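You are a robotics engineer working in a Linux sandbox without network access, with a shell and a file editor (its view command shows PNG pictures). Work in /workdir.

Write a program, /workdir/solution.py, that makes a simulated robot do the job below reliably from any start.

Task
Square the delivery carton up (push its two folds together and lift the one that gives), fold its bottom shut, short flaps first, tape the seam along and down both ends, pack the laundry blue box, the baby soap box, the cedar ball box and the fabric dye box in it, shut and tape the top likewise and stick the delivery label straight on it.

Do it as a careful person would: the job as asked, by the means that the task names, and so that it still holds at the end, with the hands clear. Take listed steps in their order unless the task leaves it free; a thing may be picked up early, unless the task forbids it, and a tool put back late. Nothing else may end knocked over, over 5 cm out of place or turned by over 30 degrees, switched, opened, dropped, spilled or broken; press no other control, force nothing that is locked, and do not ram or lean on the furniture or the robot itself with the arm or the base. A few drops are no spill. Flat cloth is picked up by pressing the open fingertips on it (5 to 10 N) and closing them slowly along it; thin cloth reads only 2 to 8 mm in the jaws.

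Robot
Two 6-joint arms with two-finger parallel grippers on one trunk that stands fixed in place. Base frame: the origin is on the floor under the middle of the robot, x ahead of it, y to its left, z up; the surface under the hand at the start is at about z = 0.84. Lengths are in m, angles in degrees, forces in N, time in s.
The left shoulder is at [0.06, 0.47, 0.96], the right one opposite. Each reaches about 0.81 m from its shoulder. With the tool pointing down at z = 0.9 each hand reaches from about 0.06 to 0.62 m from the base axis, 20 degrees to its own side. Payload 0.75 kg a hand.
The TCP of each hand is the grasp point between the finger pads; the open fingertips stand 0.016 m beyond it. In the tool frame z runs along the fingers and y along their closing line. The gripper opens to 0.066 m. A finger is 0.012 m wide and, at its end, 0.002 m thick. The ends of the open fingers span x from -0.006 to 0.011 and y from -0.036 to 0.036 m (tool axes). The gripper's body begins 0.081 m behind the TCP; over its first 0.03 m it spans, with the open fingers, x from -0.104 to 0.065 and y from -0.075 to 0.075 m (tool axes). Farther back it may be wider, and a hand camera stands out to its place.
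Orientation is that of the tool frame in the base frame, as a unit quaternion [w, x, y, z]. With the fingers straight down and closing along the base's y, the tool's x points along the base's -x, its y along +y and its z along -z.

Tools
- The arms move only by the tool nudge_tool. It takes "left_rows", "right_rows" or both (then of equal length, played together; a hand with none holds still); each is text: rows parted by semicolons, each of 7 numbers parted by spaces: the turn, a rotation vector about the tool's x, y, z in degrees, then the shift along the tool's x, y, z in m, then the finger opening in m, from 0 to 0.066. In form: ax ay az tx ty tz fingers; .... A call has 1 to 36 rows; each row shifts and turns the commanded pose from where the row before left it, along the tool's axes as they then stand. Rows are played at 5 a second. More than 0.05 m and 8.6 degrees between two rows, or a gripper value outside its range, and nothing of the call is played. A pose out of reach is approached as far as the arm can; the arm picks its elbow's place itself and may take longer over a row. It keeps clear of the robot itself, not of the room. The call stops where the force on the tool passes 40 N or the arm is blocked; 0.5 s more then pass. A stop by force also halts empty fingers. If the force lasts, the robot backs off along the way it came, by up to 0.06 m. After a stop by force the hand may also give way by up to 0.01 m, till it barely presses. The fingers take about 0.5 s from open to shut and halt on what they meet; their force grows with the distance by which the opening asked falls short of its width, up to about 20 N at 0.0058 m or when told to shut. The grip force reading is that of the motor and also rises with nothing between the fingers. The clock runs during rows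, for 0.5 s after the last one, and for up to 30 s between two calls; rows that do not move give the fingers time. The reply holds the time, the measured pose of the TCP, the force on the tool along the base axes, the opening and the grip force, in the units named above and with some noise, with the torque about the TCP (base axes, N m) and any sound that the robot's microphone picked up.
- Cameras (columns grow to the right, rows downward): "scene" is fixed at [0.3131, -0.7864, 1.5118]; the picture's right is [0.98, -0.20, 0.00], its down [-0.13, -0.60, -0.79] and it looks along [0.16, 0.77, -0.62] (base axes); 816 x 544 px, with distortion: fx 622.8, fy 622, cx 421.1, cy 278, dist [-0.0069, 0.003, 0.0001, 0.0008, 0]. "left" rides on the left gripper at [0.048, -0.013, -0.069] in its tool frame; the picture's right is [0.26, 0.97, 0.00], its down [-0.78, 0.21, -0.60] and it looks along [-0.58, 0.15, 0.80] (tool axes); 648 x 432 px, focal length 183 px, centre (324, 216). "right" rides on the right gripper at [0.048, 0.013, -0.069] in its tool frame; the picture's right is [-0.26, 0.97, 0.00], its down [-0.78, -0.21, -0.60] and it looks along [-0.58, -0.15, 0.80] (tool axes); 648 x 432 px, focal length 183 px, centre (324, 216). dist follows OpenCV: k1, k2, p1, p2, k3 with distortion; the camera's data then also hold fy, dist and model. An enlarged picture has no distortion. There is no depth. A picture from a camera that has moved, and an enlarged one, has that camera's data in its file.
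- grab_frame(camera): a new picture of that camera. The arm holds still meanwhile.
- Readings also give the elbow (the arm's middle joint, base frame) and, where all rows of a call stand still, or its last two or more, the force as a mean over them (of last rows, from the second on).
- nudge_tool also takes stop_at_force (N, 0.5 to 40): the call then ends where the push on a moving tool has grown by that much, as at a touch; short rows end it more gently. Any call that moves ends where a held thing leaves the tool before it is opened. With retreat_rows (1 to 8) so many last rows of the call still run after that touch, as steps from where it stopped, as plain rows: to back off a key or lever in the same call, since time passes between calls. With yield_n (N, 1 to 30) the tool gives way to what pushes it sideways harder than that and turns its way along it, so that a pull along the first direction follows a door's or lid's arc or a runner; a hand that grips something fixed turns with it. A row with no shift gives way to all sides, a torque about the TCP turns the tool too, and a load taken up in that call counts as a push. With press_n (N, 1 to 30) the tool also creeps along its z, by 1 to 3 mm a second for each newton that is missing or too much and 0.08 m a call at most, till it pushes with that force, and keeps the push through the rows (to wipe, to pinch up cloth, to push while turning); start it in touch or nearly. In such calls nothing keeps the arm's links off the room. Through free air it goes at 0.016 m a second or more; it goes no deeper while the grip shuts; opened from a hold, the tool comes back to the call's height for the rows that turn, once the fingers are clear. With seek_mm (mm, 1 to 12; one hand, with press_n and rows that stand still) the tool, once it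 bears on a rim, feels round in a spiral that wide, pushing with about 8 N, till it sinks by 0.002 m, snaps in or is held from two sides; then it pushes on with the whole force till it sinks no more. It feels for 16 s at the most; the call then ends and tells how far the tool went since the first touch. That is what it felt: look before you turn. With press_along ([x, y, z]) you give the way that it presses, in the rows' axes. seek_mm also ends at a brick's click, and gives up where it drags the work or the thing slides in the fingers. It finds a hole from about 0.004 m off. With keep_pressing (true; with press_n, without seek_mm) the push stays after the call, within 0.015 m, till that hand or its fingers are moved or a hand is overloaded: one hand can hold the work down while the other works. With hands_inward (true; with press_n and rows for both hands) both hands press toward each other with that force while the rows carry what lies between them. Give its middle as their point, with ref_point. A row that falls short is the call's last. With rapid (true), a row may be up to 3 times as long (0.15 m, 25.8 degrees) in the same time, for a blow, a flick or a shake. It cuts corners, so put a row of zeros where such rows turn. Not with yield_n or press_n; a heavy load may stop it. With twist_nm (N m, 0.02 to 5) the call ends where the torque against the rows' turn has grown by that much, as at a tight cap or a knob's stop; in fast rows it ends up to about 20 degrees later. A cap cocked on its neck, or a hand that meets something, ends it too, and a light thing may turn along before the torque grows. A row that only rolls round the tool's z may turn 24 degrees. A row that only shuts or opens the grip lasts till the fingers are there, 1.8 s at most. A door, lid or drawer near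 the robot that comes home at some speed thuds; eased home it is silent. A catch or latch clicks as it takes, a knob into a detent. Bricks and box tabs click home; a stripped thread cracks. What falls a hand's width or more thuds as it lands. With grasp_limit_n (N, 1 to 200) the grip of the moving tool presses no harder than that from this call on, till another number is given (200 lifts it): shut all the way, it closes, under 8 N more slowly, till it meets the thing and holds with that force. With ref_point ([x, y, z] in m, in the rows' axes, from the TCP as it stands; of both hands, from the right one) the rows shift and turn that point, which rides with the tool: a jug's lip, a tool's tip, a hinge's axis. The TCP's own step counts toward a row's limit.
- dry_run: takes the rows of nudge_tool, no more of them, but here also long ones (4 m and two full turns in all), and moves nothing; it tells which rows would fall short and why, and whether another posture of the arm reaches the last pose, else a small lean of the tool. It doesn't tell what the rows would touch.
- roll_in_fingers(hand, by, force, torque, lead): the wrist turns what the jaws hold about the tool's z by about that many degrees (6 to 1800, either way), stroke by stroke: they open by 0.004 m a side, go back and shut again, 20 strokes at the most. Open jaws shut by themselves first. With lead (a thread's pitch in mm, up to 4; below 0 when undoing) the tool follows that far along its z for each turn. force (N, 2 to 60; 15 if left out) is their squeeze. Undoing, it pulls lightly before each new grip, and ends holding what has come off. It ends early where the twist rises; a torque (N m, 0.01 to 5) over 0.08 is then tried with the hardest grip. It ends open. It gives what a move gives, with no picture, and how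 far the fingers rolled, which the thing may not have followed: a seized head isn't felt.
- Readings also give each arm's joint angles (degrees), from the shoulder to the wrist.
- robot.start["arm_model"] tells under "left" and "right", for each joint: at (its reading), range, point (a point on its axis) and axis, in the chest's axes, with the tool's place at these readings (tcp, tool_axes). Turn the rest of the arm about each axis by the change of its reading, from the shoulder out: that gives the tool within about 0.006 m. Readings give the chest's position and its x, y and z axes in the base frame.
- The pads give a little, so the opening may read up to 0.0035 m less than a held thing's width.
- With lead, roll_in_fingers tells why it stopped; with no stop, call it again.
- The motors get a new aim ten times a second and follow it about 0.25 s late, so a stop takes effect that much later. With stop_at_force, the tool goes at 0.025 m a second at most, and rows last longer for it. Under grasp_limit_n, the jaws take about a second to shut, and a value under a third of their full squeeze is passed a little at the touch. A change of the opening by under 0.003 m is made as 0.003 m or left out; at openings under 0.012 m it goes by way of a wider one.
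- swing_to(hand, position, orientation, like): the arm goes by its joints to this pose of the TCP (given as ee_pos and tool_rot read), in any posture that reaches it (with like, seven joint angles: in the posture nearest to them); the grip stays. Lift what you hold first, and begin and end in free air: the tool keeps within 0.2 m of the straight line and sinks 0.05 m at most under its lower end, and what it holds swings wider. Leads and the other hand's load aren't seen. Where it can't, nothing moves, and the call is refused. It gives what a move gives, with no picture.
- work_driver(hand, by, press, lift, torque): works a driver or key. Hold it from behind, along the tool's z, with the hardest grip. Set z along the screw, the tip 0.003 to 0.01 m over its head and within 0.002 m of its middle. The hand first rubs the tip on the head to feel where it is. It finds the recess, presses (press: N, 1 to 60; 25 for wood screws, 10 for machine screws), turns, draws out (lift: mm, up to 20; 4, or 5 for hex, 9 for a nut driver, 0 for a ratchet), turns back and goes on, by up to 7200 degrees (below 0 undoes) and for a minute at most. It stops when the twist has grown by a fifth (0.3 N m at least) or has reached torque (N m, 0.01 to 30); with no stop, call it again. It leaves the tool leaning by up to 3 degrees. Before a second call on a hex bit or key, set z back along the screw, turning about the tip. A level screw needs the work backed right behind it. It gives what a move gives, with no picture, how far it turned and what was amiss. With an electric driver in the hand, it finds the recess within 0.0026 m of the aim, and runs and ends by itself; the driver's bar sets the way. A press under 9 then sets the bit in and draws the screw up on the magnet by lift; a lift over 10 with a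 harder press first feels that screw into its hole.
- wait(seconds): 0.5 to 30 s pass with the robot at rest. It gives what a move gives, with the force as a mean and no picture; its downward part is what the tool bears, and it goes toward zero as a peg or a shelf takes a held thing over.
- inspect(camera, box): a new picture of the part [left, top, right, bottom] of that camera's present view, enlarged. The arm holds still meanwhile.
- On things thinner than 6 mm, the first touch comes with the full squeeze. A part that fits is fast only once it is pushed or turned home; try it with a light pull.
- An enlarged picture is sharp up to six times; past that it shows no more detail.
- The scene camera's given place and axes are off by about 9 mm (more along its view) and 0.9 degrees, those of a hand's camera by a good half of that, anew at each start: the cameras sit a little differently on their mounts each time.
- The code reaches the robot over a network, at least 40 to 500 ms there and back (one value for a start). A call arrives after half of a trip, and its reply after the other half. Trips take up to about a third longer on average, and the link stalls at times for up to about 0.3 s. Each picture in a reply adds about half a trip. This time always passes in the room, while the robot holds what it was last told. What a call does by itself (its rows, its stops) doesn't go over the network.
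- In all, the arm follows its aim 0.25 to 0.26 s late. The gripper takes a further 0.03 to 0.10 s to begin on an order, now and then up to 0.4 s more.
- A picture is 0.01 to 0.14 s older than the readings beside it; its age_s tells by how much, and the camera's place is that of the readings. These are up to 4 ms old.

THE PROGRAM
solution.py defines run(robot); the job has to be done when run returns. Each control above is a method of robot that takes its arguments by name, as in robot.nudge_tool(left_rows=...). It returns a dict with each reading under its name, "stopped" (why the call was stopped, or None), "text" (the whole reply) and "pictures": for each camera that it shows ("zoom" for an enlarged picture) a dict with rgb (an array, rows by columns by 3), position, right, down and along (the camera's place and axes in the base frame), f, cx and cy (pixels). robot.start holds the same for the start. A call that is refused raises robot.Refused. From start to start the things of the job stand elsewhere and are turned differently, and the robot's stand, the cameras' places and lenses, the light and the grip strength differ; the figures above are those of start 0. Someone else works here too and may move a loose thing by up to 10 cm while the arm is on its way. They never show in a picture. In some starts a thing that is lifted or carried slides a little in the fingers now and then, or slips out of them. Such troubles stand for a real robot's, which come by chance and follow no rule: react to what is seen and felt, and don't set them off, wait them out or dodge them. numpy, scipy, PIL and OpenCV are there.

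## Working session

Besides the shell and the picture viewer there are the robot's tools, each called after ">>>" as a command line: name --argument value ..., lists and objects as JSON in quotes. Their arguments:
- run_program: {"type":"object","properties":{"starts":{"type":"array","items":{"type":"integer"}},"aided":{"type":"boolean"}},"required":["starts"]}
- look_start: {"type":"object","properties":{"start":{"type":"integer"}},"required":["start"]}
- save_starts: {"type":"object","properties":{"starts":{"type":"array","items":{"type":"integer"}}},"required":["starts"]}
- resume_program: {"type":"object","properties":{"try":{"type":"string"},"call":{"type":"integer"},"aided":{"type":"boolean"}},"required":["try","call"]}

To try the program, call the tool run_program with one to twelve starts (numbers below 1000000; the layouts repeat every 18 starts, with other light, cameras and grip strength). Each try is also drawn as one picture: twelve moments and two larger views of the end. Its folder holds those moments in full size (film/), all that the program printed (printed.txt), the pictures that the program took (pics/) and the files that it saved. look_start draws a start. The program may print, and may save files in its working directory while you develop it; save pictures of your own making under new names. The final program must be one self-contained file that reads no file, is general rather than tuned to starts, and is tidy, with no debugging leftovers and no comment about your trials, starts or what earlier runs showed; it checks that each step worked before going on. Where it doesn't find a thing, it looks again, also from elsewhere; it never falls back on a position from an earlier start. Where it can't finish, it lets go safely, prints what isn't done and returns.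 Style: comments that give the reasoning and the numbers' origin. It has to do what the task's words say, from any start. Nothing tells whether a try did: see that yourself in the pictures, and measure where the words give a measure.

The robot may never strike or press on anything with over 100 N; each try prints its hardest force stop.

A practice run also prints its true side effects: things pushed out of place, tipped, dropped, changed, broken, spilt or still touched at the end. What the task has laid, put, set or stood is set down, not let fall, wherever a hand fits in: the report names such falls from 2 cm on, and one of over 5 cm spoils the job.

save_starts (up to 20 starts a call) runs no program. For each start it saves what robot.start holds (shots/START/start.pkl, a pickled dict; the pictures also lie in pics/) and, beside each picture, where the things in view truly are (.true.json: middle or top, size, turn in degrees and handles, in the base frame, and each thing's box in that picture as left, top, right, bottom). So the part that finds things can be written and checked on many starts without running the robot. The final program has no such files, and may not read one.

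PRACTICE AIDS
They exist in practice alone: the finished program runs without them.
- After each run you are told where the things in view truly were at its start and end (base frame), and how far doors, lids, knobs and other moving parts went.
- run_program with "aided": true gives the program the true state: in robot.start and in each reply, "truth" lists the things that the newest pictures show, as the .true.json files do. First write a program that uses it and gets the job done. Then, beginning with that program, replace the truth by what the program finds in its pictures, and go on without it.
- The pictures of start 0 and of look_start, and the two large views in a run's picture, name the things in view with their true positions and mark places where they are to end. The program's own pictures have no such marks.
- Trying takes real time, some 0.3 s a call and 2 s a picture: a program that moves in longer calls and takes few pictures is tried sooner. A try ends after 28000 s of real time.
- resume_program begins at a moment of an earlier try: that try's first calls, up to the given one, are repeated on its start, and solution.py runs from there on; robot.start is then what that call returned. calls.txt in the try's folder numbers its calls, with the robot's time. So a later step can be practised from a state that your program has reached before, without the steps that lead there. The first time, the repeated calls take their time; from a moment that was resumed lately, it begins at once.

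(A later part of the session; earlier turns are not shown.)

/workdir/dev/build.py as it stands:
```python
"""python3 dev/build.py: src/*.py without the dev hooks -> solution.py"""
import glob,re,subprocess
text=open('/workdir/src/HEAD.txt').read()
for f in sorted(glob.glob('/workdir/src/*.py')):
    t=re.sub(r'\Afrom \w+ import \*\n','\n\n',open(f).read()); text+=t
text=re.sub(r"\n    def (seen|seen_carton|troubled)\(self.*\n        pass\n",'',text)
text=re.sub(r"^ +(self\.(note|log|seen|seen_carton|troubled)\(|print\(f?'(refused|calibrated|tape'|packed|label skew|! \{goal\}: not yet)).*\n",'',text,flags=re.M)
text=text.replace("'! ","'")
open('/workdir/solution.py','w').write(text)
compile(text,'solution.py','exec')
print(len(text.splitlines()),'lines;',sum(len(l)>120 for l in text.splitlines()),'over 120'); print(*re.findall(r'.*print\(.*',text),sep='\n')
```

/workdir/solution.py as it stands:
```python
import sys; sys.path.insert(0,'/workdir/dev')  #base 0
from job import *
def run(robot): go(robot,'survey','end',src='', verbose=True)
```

```bash
cd /workdir && cat src/HEAD.txt src/a_geom.py src/b_arm.py src/d_ways.py
```

```text
"""Squares a flat carton up, shuts and tapes its bottom, packs four boxes in it, shuts and tapes its top, and labels it.

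The arms are soft, and neither their readings nor the cameras' places can be trusted as given. So the program first
calibrates both on the flat carton. From then on it keeps a model of every thing, fitted to the outlines in its
pictures, and plans each move on that. Pushes are set by how far the command lies beyond what is touched, since the
force readings are mostly friction. After each step it looks whether that has worked, and if not, does it again.

Lengths are in m, angles in degrees and forces in N. The sizes of the things were measured in pictures.
"""
import itertools
import math
import re

import cv2
import numpy as np
from scipy.ndimage import gaussian_filter1d, map_coordinates
from scipy.optimize import least_squares

# ---------------------------------------------------------------- geometry

X, Y, Z = np.eye(3)
EYE = np.eye(3)


class Trouble(Exception):
    """A step could not be done or did not hold."""


class Stopped(Trouble):
    """The robot ended a move early."""


class Lost(Trouble):
    """A held thing is no longer between the jaws."""


def vec(*values):
    return np.array(values, float)


def norm(v):
    return float(np.linalg.norm(v))


def unit(v):
    return np.asarray(v, float) / norm(v)


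def sind(a):
    return math.sin(math.radians(a))


def cosd(a):
    return math.cos(math.radians(a))


def wrap(a, period=360.0):
    return (a + period / 2) % period - period / 2


def heading(v):
    return math.degrees(math.atan2(v[1], v[0]))


def turn(rotvec):
    """Rotation matrix of a rotation vector given in degrees."""
    return cv2.Rodrigues(np.radians(np.asarray(rotvec, float)))[0]


def turn_of(R):
    """Rotation vector of a matrix, in degrees."""
    s = vec(R[2, 1] - R[1, 2], R[0, 2] - R[2, 0], R[1, 0] - R[0, 1]) / 2
    c = (np.trace(R) - 1) / 2
    if c > -0.9:
        return np.degrees(s * (math.atan2(norm(s), c) / norm(s) if norm(s) > 1e-12 else 1.0))
    return np.degrees(cv2.Rodrigues(R)[0].ravel())


def rot_z(a):
    c, s = cosd(a), sind(a)
    return np.array([[c, -s, 0], [s, c, 0], [0, 0, 1.0]])


def rot_y(a):
    c, s = cosd(a), sind(a)
    return np.array([[c, 0, s], [0, 1.0, 0], [-s, 0, c]])


def rot_x(a):
    c, s = cosd(a), sind(a)
    return np.array([[1.0, 0, 0], [0, c, -s], [0, s, c]])


def from_quat(q):
    s = norm(q[1:])
    return turn(np.asarray(q[1:]) / s * 2 * math.degrees(math.atan2(s, q[0]))) if s > 1e-9 else EYE


def to_quat(R):
    v = turn_of(R)
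    a = norm(v)
    return [cosd(a / 2)] + [float(c) for c in v / max(a, 1e-9) * sind(a / 2)]


def aim(azimuth, dip, roll=0.0):
    """Tool axes with the fingers toward `azimuth`, `dip` below level; at roll 0 the jaws close level."""
    return rot_z(azimuth) @ rot_y(90 + dip) @ rot_z(roll)


def axes(z, y):
    """Tool axes with the fingers along z, closing as nearly along y as can be."""
    z = unit(z)
    y = unit(y - z * (y @ z))
    return np.column_stack([np.cross(y, z), y, z])


class Pose:
    """A place p and axes R. `a * b` chains two poses, `a(points)` maps points."""

    def __init__(self, p=(0, 0, 0), R=EYE):
        self.p, self.R = np.asarray(p, float), R

    def __mul__(self, other):
        return Pose(self.p + self.R @ other.p, self.R @ other.R)

    def __call__(self, points):
        return np.asarray(points, float) @ self.R.T + self.p

    def __add__(self, shift):
        return Pose(self.p + shift, self.R)

    def __sub__(self, shift):
        return Pose(self.p - shift, self.R)

    def inv(self):
        return Pose(-self.R.T @ self.p, self.R.T)

    def ahead(self, distance):
        return self + self.R[:, 2] * distance

    def turned(self, rotvec, about):
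        R = turn(rotvec)
        return Pose(about + R @ (self.p - about), R @ self.R)

    def toward(self, other, share):
        return Pose(self.p + (other.p - self.p) * share, self.R @ turn(turn_of(self.R.T @ other.R) * share))


CORNERS = np.array(list(itertools.product((-1, 1), repeat=3)), float)
EDGES = [(a, b) for a in range(8) for b in range(a + 1, 8) if np.abs(CORNERS[a] - CORNERS[b]).sum() == 2]


def block(centre, size, R=EYE):
    """The eight corners of a cuboid; things are modelled as arrays of these."""
    return np.asarray(centre, float) + (CORNERS * np.asarray(size) / 2) @ R.T


def span(x, y, z):
    return block([np.mean(x), np.mean(y), np.mean(z)], [x[1] - x[0], y[1] - y[0], z[1] - z[0]])


def half_axes(blocks):
    return np.stack([blocks[:, 4] - blocks[:, 0], blocks[:, 2] - blocks[:, 0], blocks[:, 1] - blocks[:, 0]], 1) / 2


def ray_hits(origin, points, blocks, limit=np.inf):
    """Whether each ray from origin through a point meets a block within `limit` times its length."""
    if not len(blocks) or not len(points):
        return np.zeros(len(points), bool)
    E = half_axes(blocks)
    E = E / (E * E).sum(2, keepdims=True)
    start = np.einsum('bij,bj->bi', E, origin - blocks.mean(1))[:, None]
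    step = (points - origin) @ E.transpose(0, 2, 1)
    step = np.where(np.abs(step) < 1e-9, 1e-9, step)
    t0, t1 = (-1 - start) / step, (1 - start) / step
    near, far = np.minimum(t0, t1).max(2), np.maximum(t0, t1).min(2)
    return ((near < far) & (far > 0) & (near < limit)).any(0)


def distances(points, blocks):
    """Signed distance of every point from every block: an array of blocks by points."""
    E = half_axes(blocks)
    half = np.linalg.norm(E, axis=2)
    d = np.abs((points[None] - blocks.mean(1)[:, None]) @ (E / half[..., None]).transpose(0, 2, 1)) - half[:, None]
    return np.linalg.norm(np.maximum(d, 0), axis=2) + np.minimum(d.max(2), 0)
from a_geom import *
# ---------------------------------------------------------------- the arms

# Link lengths and joint ranges as robot.start["arm_model"] gives them, taken back to all joints at zero.
UPPER_ARM, FOREARM, HAND = vec(0.0595, 0, 0.3), 0.3, 0.2
JOINT_LOW, JOINT_HIGH = vec(-175, -104, 2, -175, -105, -175), vec(175, 70, 178, 175, 126, 175)
LINKS = ((rot_z, 2, 0 * X), (rot_y, 1, 0 * X), (rot_y, 1, UPPER_ARM), (rot_z, 2, 0.2 * Z), (rot_y, 1, 0.1 * Z),
         (rot_z, 2, 0.07 * Z))
# Mass (kg) and its centre for the links after the waist: typical for an arm of this build.
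MASSES = ((1, 0.80, vec(0.02, 0, 0.227)), (2, 0.39, 0.105 * Z), (3, 0.27, 0.05 * Z), (4, 0.13, 0.047 * Z),
          (5, 0.60, vec(-0.015, 0, 0.045)))
# A joint rests off its command by SAG per N m of weight, and trails it by STICK plus DRAG per N m
# (degrees, fitted to the readings against the commands).
SAG = vec(0.31, 0.22, 0.12, 0.55, 0.25, 0.3)
STICK = vec(0.16, 0.50, 0.35, 0.22, 0.26, 0.19)
DRAG = vec(0, 0.10, 0.04, 0, 0, 0)
OPEN = 0.066
TIP = 0.016  # the fingertips stand this far beyond the TCP
# Beyond this distance from shoulder to wrist, the joints' friction alone reads as 40 N and stops the arm.
REACH = 0.555
# A finger, measured in pictures. Per row: the tool's z, half its width, and where its inner and its outer face are.
FINGER = np.array([(TIP, 0.006, 0, 0.002), (0.006, 0.009, 0.001, 0.007), (-0.006, 0.013, 0.002, 0.012),
                   (-0.02, 0.017, 0.004, 0.018), (-0.035, 0.021, 0.005, 0.024), (-0.05, 0.027, 0.007, 0.027),
                   (-0.07, 0.021, 0.007, 0.027)])


def tip(point, R):
    """The tool's pose that puts the fingertips at a point."""
    return Pose(point - R[:, 2] * TIP, R)


def finger_points(opening, steps=1):
    """Points on both fingers, in tool axes."""
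    rings = np.array([[(0.002 + sx * wide, sy * (opening / 2 + y), z) for y in (inner, outer) for sx in (-1, 0, 1)
                       for sy in (-1, 1)] for z, wide, inner, outer in FINGER])
    return np.concatenate([np.linspace(a, b, steps + 1)[1:] for a, b in zip(rings, rings[1:])] + [rings[:1]]).reshape(-1, 3)


# The finger rail, the motor, the camera block on its bracket, and the wrist (tool axes, measured in pictures).
HAND_BLOCKS = np.array([span((-0.025, 0.027), (-0.075, 0.075), (-0.097, -0.072)),
                        span((-0.038, 0.015), (-0.035, 0.035), (-0.13, -0.08)),
                        span((-0.07, -0.035), (-0.02, 0.02), (-0.132, -0.108)),
                        span((-0.107, -0.064), (-0.023, 0.023), (-0.135, -0.09)),
                        span((-0.025, 0.025), (-0.03, 0.03), (-0.2, -0.13))])


def edge_points(blocks, step=0.018):
    points = []
    for B in blocks:
        for a, b in EDGES:
            points += list(np.linspace(B[a], B[b], 2 + int(norm(B[a] - B[b]) / step)))
    return np.unique(np.round(points, 5), axis=0)


def rod(a, b, width):
    along = unit(b - a)
    return block((a + b) / 2, (width, width, norm(b - a)), axes(along, X if abs(along[0]) < 0.9 else Y))


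class Arm:
    """One arm. Poses and joint angles here are true ones; `error` is what the motors' readings lack."""

    def __init__(self, name):
        self.name = name
        self.side = 1 if name == 'left' else -1
        self.shoulder = vec(0.06, 0.47 * self.side, 0.96)
        self.signs = vec(-self.side, 1, 1, -self.side, 1, -self.side)  # the left arm's roll joints count backward
        self.error = np.zeros(6)
        self.base = self.drawn = Pose(self.shoulder)  # where the arm truly stands, and where its controller has it
        self.mount = np.zeros(6)  # the hand camera's shift (mm) and turn (degrees) on its mount
        stalk = span((0.025, 0.064), (-0.013 * self.side - 0.012, -0.013 * self.side + 0.012), (-0.088, -0.064))
        self.blocks = np.concatenate([HAND_BLOCKS, [stalk]])
        self.body = edge_points(self.blocks)
        self.load = None  # (mass, centre in tool axes, opening when it was gripped) of what is carried
        self.grip = OPEN
        self.trail = np.zeros(6)  # per joint, from -1 to 1: the way it last moved
        self.trim = np.zeros(6)  # what the model of sag and friction lacks at the present place
        self.read = self.q = self.pose = self.force = self.opening = self.goal = self.q_goal = self.sent = None

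    def has_lost_load(self):
        return bool(self.load) and self.opening < self.load[2] / 2

    def frames(self, q, base=None):
        """Each joint's point, the axes after it and its own axis; and the tool's pose."""
        p, R, joints = (base or self.base).p, (base or self.base).R, []
        for angle, (rot, axis, offset) in zip(q, LINKS):
            p = p + R @ offset
            R = R @ rot(angle)
            joints.append((p, R, R[:, axis]))
        return joints, Pose(p + R[:, 2] * (HAND - 0.07), R)

    def forward(self, q, base=None):
        return self.frames(q, base)[1]

    def stretch(self, pose):
        """Distance from shoulder to wrist; the arm is straight at 0.606 m."""
        return norm(pose.p - pose.R[:, 2] * HAND - self.shoulder)

    def postures(self, pose, margin=0.0):
        """The joint angles that give this pose, elbow up: none, one or two."""
        pose = self.base.inv() * pose
        w = pose.p - pose.R[:, 2] * HAND
        upper = norm(UPPER_ARM)
        c = (w @ w - upper ** 2 - FOREARM ** 2) / (2 * upper * FOREARM)
        if abs(c) > 1:
            return []
        bend, crank = math.acos(c), math.atan2(UPPER_ARM[0], UPPER_ARM[2])
        lean = math.atan2(math.hypot(w[0], w[1]), w[2]) - math.atan2(FOREARM * math.sin(bend), upper + FOREARM * c)
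        arm = np.degrees([math.atan2(w[1], w[0]), lean - crank, bend + crank])
        M = (rot_z(arm[0]) @ rot_y(arm[1] + arm[2])).T @ pose.R
        found = [np.r_[arm, np.degrees([math.atan2(s * M[1, 2], s * M[0, 2]),
                                        math.atan2(s * math.hypot(M[0, 2], M[1, 2]), M[2, 2]),
                                        math.atan2(s * M[2, 1], -s * M[2, 0])])] for s in (1, -1)]
        return [q for q in found if (q - self.error > JOINT_LOW + margin).all()
                and (q - self.error < JOINT_HIGH - margin).all()]

    def posture(self, pose, like):
        return min(self.postures(pose, 1.0), key=lambda q: np.abs(q - like).sum(), default=None)

    def courses(self, poses, margin=4.0):
        """The ways to go through all these poses without a jump of the joints: each a list of postures."""
        found = []
        for q in self.postures(poses[0], margin):
            way = [q]
            for pose in poses[1:]:
                way += [q for q in self.postures(pose, margin) if np.abs(q - way[-1]).max() < 45][:1]
            if len(way) == len(poses):
                found.append(way)
        return found

    def start_for(self, poses):
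        """The posture at the first pose from which the joints go through the others evenly, and clear of their stops."""
        def jumps(q):
            way = [q]
            for pose in poses[1:]:
                way.append(min(self.postures(pose, 4.0), key=lambda q: np.abs(q - way[-1]).sum(), default=way[-1]))
            return (np.diff(way, axis=0) ** 2).sum() + np.abs(way).max()

        return min(self.postures(poses[0], 2.0), key=jumps, default=None)

    def with_roll(self, pose, q):
        """The posture near q that keeps q's forearm roll, has the fingertips where `pose` has them, and its axes
        as nearly as that allows."""
        def miss(change):
            at = self.forward(q + np.insert(change, 3, 0))
            return np.r_[(at.ahead(TIP).p - pose.ahead(TIP).p) * 3000, turn_of(at.R @ pose.R.T)]

        return q + np.insert(least_squares(miss, np.zeros(5)).x, 3, 0)

    def weight(self, q):
        """The torque of gravity about each joint."""
        joints, tool = self.frames(q)
        masses = [(link, mass, joints[link][0] + joints[link][1] @ centre) for link, mass, centre in MASSES]
        if self.load:
            masses.append((5, self.load[0], tool(self.load[1])))
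        return vec(*[sum(9.81 * mass * (axis[1] * (at[0] - p[0]) - axis[0] * (at[1] - p[1]))
                         for link, mass, at in masses if link >= j) for j, (p, _, axis) in enumerate(joints)])

    def command(self, q):
        """The pose to command so that the arm truly comes to q, against its sag and friction."""
        torque = self.weight(q)
        lead = self.trail * (STICK + DRAG * np.abs(torque)) - SAG * torque + self.trim
        return self.forward(q - self.error + lead, self.drawn)

    def pressing(self, pose, force):
        """The pose to aim for so that the fingertips, kept at `pose` by what they touch, push with `force`."""
        q = self.posture(pose, self.q_goal)
        if q is None:
            return pose
        at = pose.ahead(TIP).p
        return self.forward(q + SAG * vec(*[axis @ np.cross(at - p, force) for p, _, axis in self.frames(q)[0]]))

    def points(self, pose, opening=None, fingers=True):
        tips = finger_points(self.grip if opening is None else opening)
        return pose(np.concatenate([self.body, tips]) if fingers else self.body)

    def limbs(self, q):
        """Upper arm, forearm and wrist housing as blocks."""
        joints = self.frames(q)[0]
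        elbow, wrist, R = joints[2][0], joints[4][0], joints[3][1]
        return np.array([rod(self.shoulder, elbow, 0.07), rod(elbow, wrist, 0.055),
                         block(wrist + R @ vec(0, 0, -0.015), (0.075, 0.085, 0.09), R)])

    def solid(self, q, opening=None):
        """The whole arm as blocks."""
        half = (self.grip if opening is None else opening) / 2
        fingers = [span((0.002 - wide, 0.002 + wide), sorted((s * (half + inner), s * (half + outer))), z)
                   for s in (-1, 1) for wide, inner, outer, z in ((0.011, 0, 0.009, (0, TIP)),
                                                                  (0.019, 0.002, 0.02, (-0.028, 0)),
                                                                  (0.027, 0.004, 0.027, (-0.072, -0.028)))]
        return np.concatenate([self.limbs(q), self.forward(q)(np.concatenate([self.blocks, fingers]))])


class Rig:
    """Both arms, driven in true poses."""

    def __init__(self, robot):
        self.robot = robot
        self.left, self.right = self.arms = Arm('left'), Arm('right')
        self.reply = None
        self.heard = {'rip': 0, 'snap': 0}  # how often the tape has been heard coming off its roll, and being cut
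        self.mount = np.zeros(6)  # the scene camera's shift (mm) and turn (degrees)
        self.tints = dict.fromkeys(('scene', 'left', 'right'), (1, 1, 1))
        self.take(robot.start)
        for arm in self.arms:
            arm.grip = arm.opening
            self.adopt(arm)

    def take(self, reply):
        self.reply = reply
        for arm in self.arms:
            if arm.name + '_ee_pos' in reply:
                angles = reply[arm.name + '_joint angles']
                arm.read = vec(*angles[:2], *angles[3:]) * arm.signs
                arm.told = Pose(reply[arm.name + '_ee_pos'], from_quat(reply[arm.name + '_tool_rot']))
                arm.force = vec(*reply.get(arm.name + '_mean force', reply[arm.name + '_contact_force']))
                arm.opening = reply[arm.name + '_opening']
            arm.q = arm.read + arm.error
            arm.pose = arm.forward(arm.q) + (arm.told.p - arm.forward(arm.read, arm.drawn).p)
        return reply

    def adopt(self, arm):
        """After a stop the command is not known; it is taken to be the one that holds the arm where it is."""
        arm.trail, arm.trim = np.zeros(6), np.zeros(6)
        arm.goal, arm.q_goal, arm.sent = arm.pose, arm.q, arm.command(arm.q)

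    def swing(self, arm, q):
        """Go straight by the joints to a posture, through free air."""
        trail, arm.trail, arm.trim = arm.trail, np.clip((q - arm.q) / 2, -1, 1), np.zeros(6)
        sent, angles = arm.command(q), [float(a) for a in (q - arm.error) * arm.signs]
        try:
            reply = self.take(self.robot.swing_to(hand=arm.name, position=[float(c) for c in sent.p],
                                                  orientation=to_quat(sent.R), like=angles[:2] + [0.0] + angles[2:]))
        except self.robot.Refused as refusal:
            # It refuses wide arcs, and ways close by the other arm. Rows cannot pass the straight wrist.
            print('refused', arm.name, arm.q_goal.round(), q.round(), refusal)
            arm.trail, far = trail, np.abs(q - arm.q_goal).max()
            if far < 60 and q[4] * arm.q_goal[4] > 0:
                return self.follow({arm: np.linspace(arm.q_goal, q, 2 + int(far / 5))[1:]})
            if far < 25:
                raise Stopped(f'the {arm.name} arm cannot swing: {refusal}')
            between = max((arm.q_goal + (q - arm.q_goal) * share for share in (0.4, 0.6)), key=lambda at: abs(at[4]))
            self.swing(arm, between)
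            return self.swing(arm, q)
        arm.goal, arm.q_goal, arm.sent = arm.forward(q), q, sent
        short = reply['stopped'] or norm(arm.pose.p - arm.goal.p) > 0.03
        if short:
            self.adopt(arm)
        self.check_loads()
        if short:
            raise Stopped(f'the {arm.name} arm was stopped on its way: {reply["stopped"]}')

    def check_loads(self):
        for arm in self.arms:
            if arm.has_lost_load():
                raise Lost(f'what the {arm.name} hand held has slipped out')

    def rows(self, arm, pose, grip):
        """The rows of nudge_tool that take an arm on to a true pose, or to a posture."""
        q, pose = (arm.posture(pose, arm.q_goal), pose) if isinstance(pose, Pose) else (pose, arm.forward(pose))
        if q is None or (np.abs(q - arm.q_goal).max() > 60 and abs(q[4]) > 22):
            raise Trouble(f'the {arm.name} hand cannot reach {pose.p.round(3)}')
        step = q - arm.q_goal
        if abs(step[3]) > 20:  # with the wrist nearly straight, the forearm has to roll far; it does so in stages
            first = self.rows(arm, arm.with_roll(pose, arm.q_goal + step * 18 / abs(step[3])), grip)
            return first + self.rows(arm, pose, grip)
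        arm.trail = np.clip(arm.trail + step / 0.12, -1, 1)
        arm.trim = arm.trim * math.exp(-np.abs(step).max() / 25)
        sent = arm.command(q)
        local = arm.sent.inv() * sent
        arm.goal, arm.q_goal, arm.sent, arm.grip = pose, q, sent, grip
        spin = turn_of(local.R)
        parts = math.ceil(max(norm(local.p) / 0.048, norm(spin) / 8.3, 1e-6))
        return ['%.4f %.4f %.4f %.6f %.6f %.6f %.4f' % (*spin / parts, *turn(-spin * k / parts) @ local.p / parts, grip)
                for k in range(parts)]

    def move(self, ways, speed=0.12, spin=30.0, hold=0, **options):
        """Move each arm through its list of poses, the arms' legs in step. A number in a list sets the jaws."""
        ways = {arm: way if isinstance(way, list) else [way] for arm, way in ways.items()}
        state = {arm: (arm.goal, arm.grip) for arm in ways}
        paths = {arm: [] for arm in ways}
        for leg in range(max(map(len, ways.values()))):
            ends, count = {}, 1
            for arm, way in ways.items():
                item = way[min(leg, len(way) - 1)]
                pose, grip = state[arm]
                ends[arm] = (item if isinstance(item, tuple) else (item, grip) if isinstance(item, Pose)
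                             else (pose, item))
                step = pose.inv() * ends[arm][0]
                count = max(count, math.ceil(5 * max(norm(step.p) / speed, norm(turn_of(step.R)) / spin) - 1e-6),
                            3 if ends[arm][1] != grip else 1)
            for arm in ways:
                paths[arm] += [(state[arm][0].toward(ends[arm][0], k / count), ends[arm][1])
                               for k in range(1, count + 1)]
            state = ends
        steps = [{arm: paths[arm][k] for arm in ways} for k in range(len(paths[next(iter(ways))]))]
        steps += steps[-1:] * hold
        for _ in range(4):
            done, stop = self.play(steps, options)
            if not stop:
                return
            # A flap that slides off a finger is also told as a held thing leaving; that is no reason to end.
            if 'left the tool' not in stop:
                break
            steps = steps[done:]
        raise Stopped(f'a move was stopped: {stop}')

    def follow(self, ways, **options):
        """Play postures, one a row: for ways on which a wrist goes straight, where poses would be ambiguous."""
        stop = self.play([{arm: (q, arm.grip) for arm, q in zip(ways, postures)} for postures in zip(*ways.values())],
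                         options)[1]
        if stop:
            raise Stopped(f'a move was stopped: {stop}')

    def play(self, steps, options):
        """Send the steps, 36 rows a call. Returns how many were done, and why the rest was not."""
        arms = list(steps[0])
        saved = [dict(vars(arm)) for arm in arms]
        rows, owner = {arm: [] for arm in arms}, []
        try:
            for index, step in enumerate(steps):
                some = {arm: self.rows(arm, *step[arm]) for arm in arms}
                count = max(map(len, some.values()))
                owner += [index] * count
                for arm in arms:
                    rows[arm] += some[arm] + ['0 0 0 0 0 0 %.4f' % arm.grip] * (count - len(some[arm]))
        except Trouble:
            for arm, state in zip(arms, saved):
                vars(arm).update(state)
            raise
        for first in range(0, len(owner), 36):
            text = {arm.name + '_rows': '; '.join(rows[arm][first:first + 36]) for arm in arms}
            reply = self.take(self.robot.nudge_tool(**text, **options))
            for sound in self.heard:
                self.heard[sound] += len(re.findall(rf'\b{sound}\b', reply['text']))
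            short = re.search(r'hand out of reach.*', reply['text'])
            stop = reply['stopped'] or short and short[0]
            if stop:
                row = re.search(r'row (\d+)', stop)
                done = owner[min(first + (int(row[1]) - 1 if row else 0), len(owner) - 1)]
                for arm in arms:
                    self.adopt(arm)
                    arm.grip = steps[done][arm][1]
                break
        else:
            done, stop = len(steps), None
        self.check_loads()
        return done, stop

    def settle(self, *arms, within=0.0012, tries=3):
        """In free air: take out what the readings still lack of the goal."""
        for _ in range(tries):
            off = [arm for arm in arms if norm(arm.goal.p - arm.pose.p) > within]
            if not off:
                return
            for arm in off:
                lack = arm.q_goal - arm.q
                lack = np.where(np.abs(lack) > 0.07, np.clip(lack, -2, 2), 0)
                onward = lack * arm.trail > 0.5 * np.abs(lack)
                arm.trim = arm.trim + np.where(onward, lack, 0)
                arm.trail = np.where(lack != 0, np.sign(lack), arm.trail)
            self.move({arm: arm.goal for arm in off})
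from c_things import *
# ---------------------------------------------------------------- ways through the room


def gap_to(arm, q, blocks, held=()):
    """How near the arm, and the points it holds (tool axes), come to any of the blocks."""
    joints, tool = arm.frames(q)
    elbow, wrist = joints[2][0], joints[4][0]
    near = blocks[distances(np.array([tool.p, wrist, (elbow + wrist) / 2]), blocks).min(1) < (0.35 if len(held) else 0.2)]
    if not len(near):
        return 0.06
    hand = arm.points(tool) if not len(held) else np.concatenate([arm.points(tool), tool(held)])
    # The forearm and the wrist count as a chain of balls.
    chain = np.concatenate([np.linspace(elbow, wrist, 9), np.linspace(wrist, tool.ahead(-0.13).p, 3)])
    radius = np.r_[[0.05], [0.035] * 5, [0.05] * 4, 0.04, 0.035]
    return min(distances(hand, near).min(), (distances(chain, near) - radius).min(), 0.06)


def find_way(arm, start, end, blocks, held, clear):
    """Joint postures from start to end, such that the straight joint moves between them are free."""
    ends = [(q, arm.forward(q), min(clear, gap_to(arm, q, blocks, held) - 0.003)) for q in (start, end)]
    farthest = max([REACH] + [arm.stretch(pose) + 0.002 for _, pose, _ in ends])
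    reach = vec(0.6, 0.6, 0.45, 0.2, 0.22, 0.11) * math.pi / 180  # how far a degree of each joint moves the hand

    def free(a, b):
        count = 2 + int(np.abs(a - b) @ reach / 0.02)
        for k in sorted(range(1, count), key=lambda k: -(k & -k)):
            q = a + (b - a) * k / count
            need = min([clear] + [gap + 0.15 * (np.abs(q - at) @ reach) for at, _, gap in ends])
            if gap_to(arm, q, blocks, held) < need:
                return False
        # swing_to refuses a way that strays 0.2 m from the straight line or sinks 0.05 m under its ends.
        p, r = arm.forward(a).p, arm.forward(b).p
        between = [(k, arm.forward(a + (b - a) * k).p) for k in (0.25, 0.5, 0.75)]
        return all(norm(m - p - (r - p) * k) < 0.17 and m[2] > min(p[2], r[2]) - 0.035 for k, m in between)

    if free(start, end):
        return [end]
    # Postures drawn back and up from each end, then ever more scattered ones, are tried as stations.
    random = np.random.default_rng(round(clear * 1000))
    trees = [[(start, [])], [(end, [])]]
    for attempt in range(400):
        side = attempt % 2
        root, path = trees[side][random.integers(len(trees[side])) if attempt > 12 else 0]
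        pose = arm.forward(root)
        if attempt < 12:
            back, up = ((0.06, 0.06), (0, 0.1), (0.1, 0), (0.1, 0.15), (0, 0.22), (0.2, 0.2))[attempt // 2]
            q = arm.posture(pose.ahead(-back) + up * Z, root)
        else:
            q = arm.posture(pose + random.normal(0, 0.07, 3) + 0.05 * Z, root)
            if q is not None and attempt % 4 > 1:
                q = q + (trees[1 - side][0][0] - q) * vec(1, 0, 0, 1, 1, 1) * random.random(6)
        if (q is None or len(path) > 2 or arm.stretch(arm.forward(q)) > farthest
                or gap_to(arm, q, blocks, held) < clear or not free(root, q)):
            continue
        trees[side].append((q, path + [q]))
        for other, rest in sorted(trees[1 - side], key=lambda node: len(node[1]))[:8]:
            if free(q, other):
                first, second = (path + [q], rest) if side == 0 else (rest, path + [q])
                return first + second[::-1] + [end]
    return None


def travel(rig, arm, pose, blocks, like=None, held=()):
    """Bring the hand to a pose in free air, round the blocks and the other arm."""
    other = rig.arms[arm is rig.left]
    blocks = np.concatenate([blocks, other.solid(other.q)])
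    postures = arm.postures(pose, 2.0)
    if like is not None:
        postures = sorted(postures, key=lambda q: np.abs(q - like).sum())[:1]
    for clear, end in itertools.product((0.025, 0.015, 0.008), sorted(postures, key=lambda q: np.abs(q - arm.q).sum())):
        way = find_way(arm, arm.q, end, blocks, held, clear)
        if way:
            for q in way:
                rig.swing(arm, q)
            return
    raise Trouble(f'the {arm.name} hand has no free way to {pose.p.round(3)}')
```

```bash
cd /workdir && python3 dev/build.py && cat > dev/lint.py <<'E'
import ast,re,collections,builtins
t=open('/workdir/solution.py').read(); T=ast.parse(t)
loads=collections.Counter(); 
for n in ast.walk(T):
    if isinstance(n,ast.Name) and isinstance(n.ctx,ast.Load): loads[n.id]+=1
    if isinstance(n,ast.Attribute) and isinstance(n.ctx,ast.Load): loads[n.attr]+=1
for n in ast.walk(T):
    if isinstance(n,(ast.FunctionDef,ast.ClassDef)) and not loads[n.name] and not n.name.startswith('__') and n.name!='run': print('unused def',n.name)
    if isinstance(n,ast.Attribute) and isinstance(n.ctx,ast.Store) and not loads[n.attr]: print('unused attr',n.attr,n.lineno)
    if isinstance(n,(ast.Import,ast.ImportFrom)):
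        for a in n.names:
            if not loads[a.asname or a.name]: print('unused import',a.name)
glob=set(dir(builtins))
for n in T.body:
    for m in ([n] if isinstance(n,(ast.FunctionDef,ast.ClassDef)) else ast.walk(n)):
        if isinstance(m,(ast.FunctionDef,ast.ClassDef)): glob.add(m.name)
        if isinstance(m,ast.alias): glob.add(m.asname or m.name)
        if isinstance(m,ast.Name) and isinstance(m.ctx,ast.Store):
            glob.add(m.id)
            if not loads[m.id] and m.id!='_': print('unused global',m.id)
funcs=[f for n in T.body for f in ([n] if isinstance(n,ast.FunctionDef) else n.body if isinstance(n,ast.ClassDef) else []) if isinstance(f,ast.FunctionDef)]
for f in funcs:
    st={m.id for m in ast.walk(f) if isinstance(m,ast.Name) and isinstance(m.ctx,ast.Store)}|{m.arg for m in ast.walk(f) if isinstance(m,ast.arg)}|{m.name for m in ast.walk(f) if isinstance(m,(ast.FunctionDef,ast.ExceptHandler)) and m.name and m is not f}
    ld={m.id for m in ast.walk(f) if isinstance(m,ast.Name) and isinstance(m.ctx,ast.Load)}
    if st-ld-{'_','self'}: print(f.name,'unused',st-ld-{'_','self'})
    if ld-st-glob: print(f.name,'UNDEFINED',ld-st-glob)
    # defaults that no caller overrides are not checked
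defs={f.name for f in funcs}|{m.attr for m in ast.walk(T) if isinstance(m,ast.Attribute) and isinstance(m.ctx,ast.Store)}
for m in ast.walk(T):
    if isinstance(m,ast.Attribute) and isinstance(m.value,ast.Name) and m.value.id=='self' and m.attr not in defs and m.attr not in('name','colours','holder'): print('self.?',m.attr,m.lineno)
E
python3 dev/lint.py; awk 'length>120{print FILENAME":"FNR": "$0}' src/*.py | grep -v "self.note\|print('tape'"
```

```text
2486 lines; 59 over 120
            print('Even after three strips, the tape does not show everywhere.')
            print(f'{goal}: {trouble}')
                print(f'get clear: {trouble}')
        print(f'Stopped, because {trouble}. Not done: {", ".join(step[0] for step in steps)}.')
        print(f'Not all is cleared away, because {trouble}.')
unused import map_coordinates
unused global SIDE
src/b_arm.py:36:     return np.concatenate([np.linspace(a, b, steps + 1)[1:] for a, b in zip(rings, rings[1:])] + [rings[:1]]).reshape(-1, 3)
src/b_arm.py:132:         """The posture at the first pose from which the joints go through the others evenly, and clear of their stops."""
src/c_things.py:50:         return self.pose * Pose(middle + Z * HINGE[wall % 2], np.column_stack([along, Z * c - out * s, out * c + Z * s]))
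src/c_things.py:98:                      + [block(ROLL, (1.99 * ROLL_RADIUS, 0.315 * ROLL_RADIUS, 0.048), rot_z(a)) for a in range(0, 180, 18)])
src/d_ways.py:9:     near = blocks[distances(np.array([tool.p, wrist, (elbow + wrist) / 2]), blocks).min(1) < (0.35 if len(held) else 0.2)]
src/e_see.py:46:         """The camera's pose, if it sits off by `mount`, its arm's readings lack `error` and the arm stands at `base`."""
src/e_see.py:77:         values = cv2.remap(self.rgb if image is None else image, flat, None, cv2.INTER_LINEAR, borderMode=cv2.BORDER_REPLICATE)
src/e_see.py:84:         # Red or blue that is overexposed is truly stronger than it reads; the less so the nearer the colour is to white.
src/e_see.py:125:         self.view, self.ends, self.share, self.points, self.out = view, self.ends[keep], self.share[keep], points[keep], out[keep]
src/e_see.py:154:         share = ((near - near[:, -2:].mean(1)[:, None]) * change[:, None]).sum(2) / ((change ** 2).sum(1)[:, None] + 1e-9)
src/f_calibrate.py:33:     spread = np.r_[np.tile([2.0] * 6 + [4.0] * 3 + [0.6] * 3 + [2.5] * 3 + [0.25] * 2, 2), [9.0] * 3, [0.9] * 3, 0.03, 0.03, 5]
src/f_calibrate.py:67:     return values[40:], [(np.abs(line.misses(line.on(blocks))) < 1.3).sum() / max(len(line.at), 25) for line in outlines]
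src/f_calibrate.py:74:         R = aim(random.uniform(-130, 130), random.uniform(10, 100), random.choice([0, 0, 90, -90, 180]) + random.uniform(-30, 30))
src/h_look.py:63:             found = sweep_for(views, flat_blocks(start), ['tan'], 0.24, range(-24, 25, 8), step=0.012)[0] * on_table(start)
src/h_look.py:91:                                    thing.colours, self.things(thing, True), step=min(0.008, thing.size[1] / 10), **options)
src/h_look.py:101:         """Look for a thing on the table up to `reach` from a guess. Notes where it is, and tells how well it agrees, or 0."""
src/h_look.py:106:                 pose, agreement = max((pose, agreement), self.fit_thing(thing, views, motion * guess), key=lambda pair: pair[1])
src/h_look.py:121:             over_table, lambda values: Pose((values[0], 0, TABLE), rot_z(values[1]))(span((0, 1), (-1.5, 1.5), (-0.001, 0))[None]),
src/h_look.py:127:             close = [self.watch(self.right, roll - 0.07 * X, 0.3, swerve + more, dip) for more, dip in ((0, 75), (45, 60))]
src/h_look.py:129:             close += [self.watch(self.left, goods + 0.02 * X, 0.3, swerve + more, dip) for more, dip in ((30, 55), (-15, 70))]
src/h_look.py:131:             found = [self.gun.pose or self.search(self.gun, close[:2], Pose(vec(*(roll - ROLL)[:2], TABLE + BOARD + 0.029)), 0.04, range(-40, 41, 10))]
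src/h_look.py:135:             guess = Pose(spot(views, ['dark'], goods[:2] - (0, 0.15), goods[:2] + (0.3, 0.15), TABLE + BOARD + FEEDER[2] / 2, 0.1))
src/h_look.py:136:             found.append(self.feeder.pose or self.search(self.feeder, close[2:] + views[:1], guess, 0.05, range(-20, 21, 10), 0.35))
src/h_look.py:138:             found.append(self.label.pose or self.search(self.label, close[2:] + views[:1], top, 0.04, range(-10, 11, 5), 0.5))
src/h_look.py:140:                 found.append(board.pose or self.search(board, pair + views[:1], Pose(vec(*middle[:2], TABLE + BOARD)), 0.06, range(-20, 21, 5), 0.4))
src/h_look.py:146:         self.room = np.array([PLATFORM, on_table((self.table_edge, 0, self.table_slant))(span((0, 0.8), (-0.9, 0.9), (-0.14, 0))),
src/h_look.py:147:                               Pose((far + 0.09, (left + right) / 2, TABLE), rot_y(30))(span((0, 0.2), (-0.25, 0.2), (0, 0.35)))])
src/h_look.py:153:             views.append(self.watch(arm, thing.pose(thing.shape).mean((0, 1)), distance + abs(swerve) / 400, swerve, dip))
src/h_look.py:207:                 motions = sweep_for(views, guess.blocks(), guess.colours, 0.12, range(-30, 31, 10))[:2] if moved else [Pose()]
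src/h_look.py:225:         """How many more points of the outline lie on an edge than not. Unlike their share, a hidden flap adds nothing."""
src/h_look.py:226:         outlines = [Outline(view, carton.blocks(), self.things(self.carton, True)).match(carton.colours, 3) for view in views]
src/l_square.py:27:             return tip(place((across, -LONG / 2 - radius * cosd(angle), 0.003 + radius * sind(angle))) + R[:, 1] * OPEN / 2, R)
src/m_close.py:93:         rig.move({arm: [self.long_flap(arm, angle, along, 0) for angle in sweep(-18, 36)] for arm in rig.arms}, speed=0.06)
src/m_close.py:100:         rig.move({arm: [self.long_flap(arm, angle, along, 0) for angle in sweep(42, 92)] for arm in rig.arms}, speed=0.06)
src/m_close.py:106:         rig.move({arm: [self.long_flap(arm, angle, along[arm]) for angle in sweep(85, 30)] for arm in rig.arms}, speed=0.1)
src/n_tape.py:56:             self.travel(self.right, self.over_handle(self.gun.pose, along, depth) + above * Z, opening, vec(0, 0, 90, 0, 90, 0))
src/n_tape.py:114:         gun.pose = Pose(vec(*gun.pose.p[:2], self.support(gun.pose(ROLL)) + gun.size[2] / 2), rot_z(heading(gun.pose.R[:, 0])))
src/n_tape.py:175:         return next((at for at in skewed if any(q[4] < 0 and q[3] > 20 and q[5] < 155 for q in self.right.postures(at))), pose)
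src/n_tape.py:181:         from the one value to the other, and the gun may lean sideways meanwhile; its roller stays where it should be."""
src/n_tape.py:256:         """One strip up the right wall, along the seam and down the left wall; then the gun is laid down at y = aside."""
src/n_tape.py:272:         if self.carton.flaps[TOP, [FAR, NEAR]].min() < 76:  # a shut flap is seen to 11 degrees; a loose one rests below 65
src/n_tape.py:335:         rig.move({right: [off + carton.pose.R @ vec(0.014, 0.025, 0.02), off + carton.pose.R @ vec(0.018, 0.07, 0.135)]}, speed=0.08)
src/n_tape.py:342:         views = self.shots('left', 'right', 'scene') + [self.watch(self.right, carton.pose((-END, 0, LID - 0.03)), 0.24, 55, 30)]
src/o_turn.py:11:         way = [carton.pose.toward(Pose(vec(*place.p[:2], carton.pose.p[2]), place.R), share) for share in np.linspace(0, 1, 5)]
src/o_turn.py:64:             R = aim(seam + 180 if arm is self.left else min(seam, max(carton.seam, WRIST_LIMIT)), 0, 90 - roll * arm.side)
src/p_pack.py:40:         rig.move({arm: [at(arm, angle, 0, dip) + 0.004 * Z for angle in sweep(-58, -30)] + [at(arm, -30, 0, dip) + 0.03 * Z]
src/p_pack.py:100:             scores = [self.search(it, views, Pose(vec(*near[:2], self.support(near) + it.size[2] / 2)), 0.024, range(0, 180, 15))
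src/p_pack.py:112:         for along, across, pitch, toward in itertools.product(np.arange(0.03, 0.2, 0.015), (0.015, 0.04), (-10, 0, 12, 25, 40),
src/p_pack.py:116:             ways = {left: [place * box.in_hand.inv()], right: [(place * right_grip(box)).ahead(-back) for back in (0, 0.06)]}
src/p_pack.py:117:             if all(max(map(arm.stretch, way)) < REACH and any(gap_to(arm, course[0], blocks) > 0.025 for course in arm.courses(way))
src/p_pack.py:154:             return carton.pose * Pose(vec(x * end, y * side, FLOOR + height) - vec(*corners.mean(0)[:2], corners[:, 2].min()), R)
src/p_pack.py:192:         points = carton.pose([(x, y, FLOOR + 0.03) for x in np.arange(-0.1, 0.101, 0.005) for y in np.arange(-0.065, 0.066, 0.005)])
src/q_label.py:55:             return right.pressing(tip(carton.pose((x, LABEL_Y, LID + 0.003 + height)), aim(carton.seam, 55)), -force * Z)
src/q_label.py:58:             rig.move({right: [pose for x in places for pose in (dab(x, 0.012), dab(x, 0, 7), dab(x, 0, 7), dab(x, 0.012))]},
src/z_job.py:16:         self.boards = [Thing(name, ['grey'], (0.34, wide, BOARD), span((-0.17, 0.17), (-wide / 2, wide / 2), (-BOARD, 0))[None],
src/z_job.py:20:         self.room = np.array([PLATFORM, span((0.2, 1.1), (-0.9, 0.9), (0.7, TABLE + 0.1)), span((0.68, 1.1), (-0.9, 0.9), (0.7, 1.3))])
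src/z_job.py:27:             return Pose((x, min(max(-0.12 - 0.5 * (x - 0.335), right + 0.2), left - 0.145), TABLE + LID), rot_z(np.interp(x, (0.335, 0.435), (134, 130))))
src/z_job.py:30:         return Pose((x, min(max(-0.155, right + 0.155), left - 0.15), TABLE + HINGE[0] + FLAP), rot_z(np.interp(x, (0.39, 0.43), (121, 118))))
src/z_job.py:49:             ('spread the long top flaps', self.spread_long_flaps, lambda: self.carton.flaps[TOP, [FAR, NEAR]].max() < -28, True),
```

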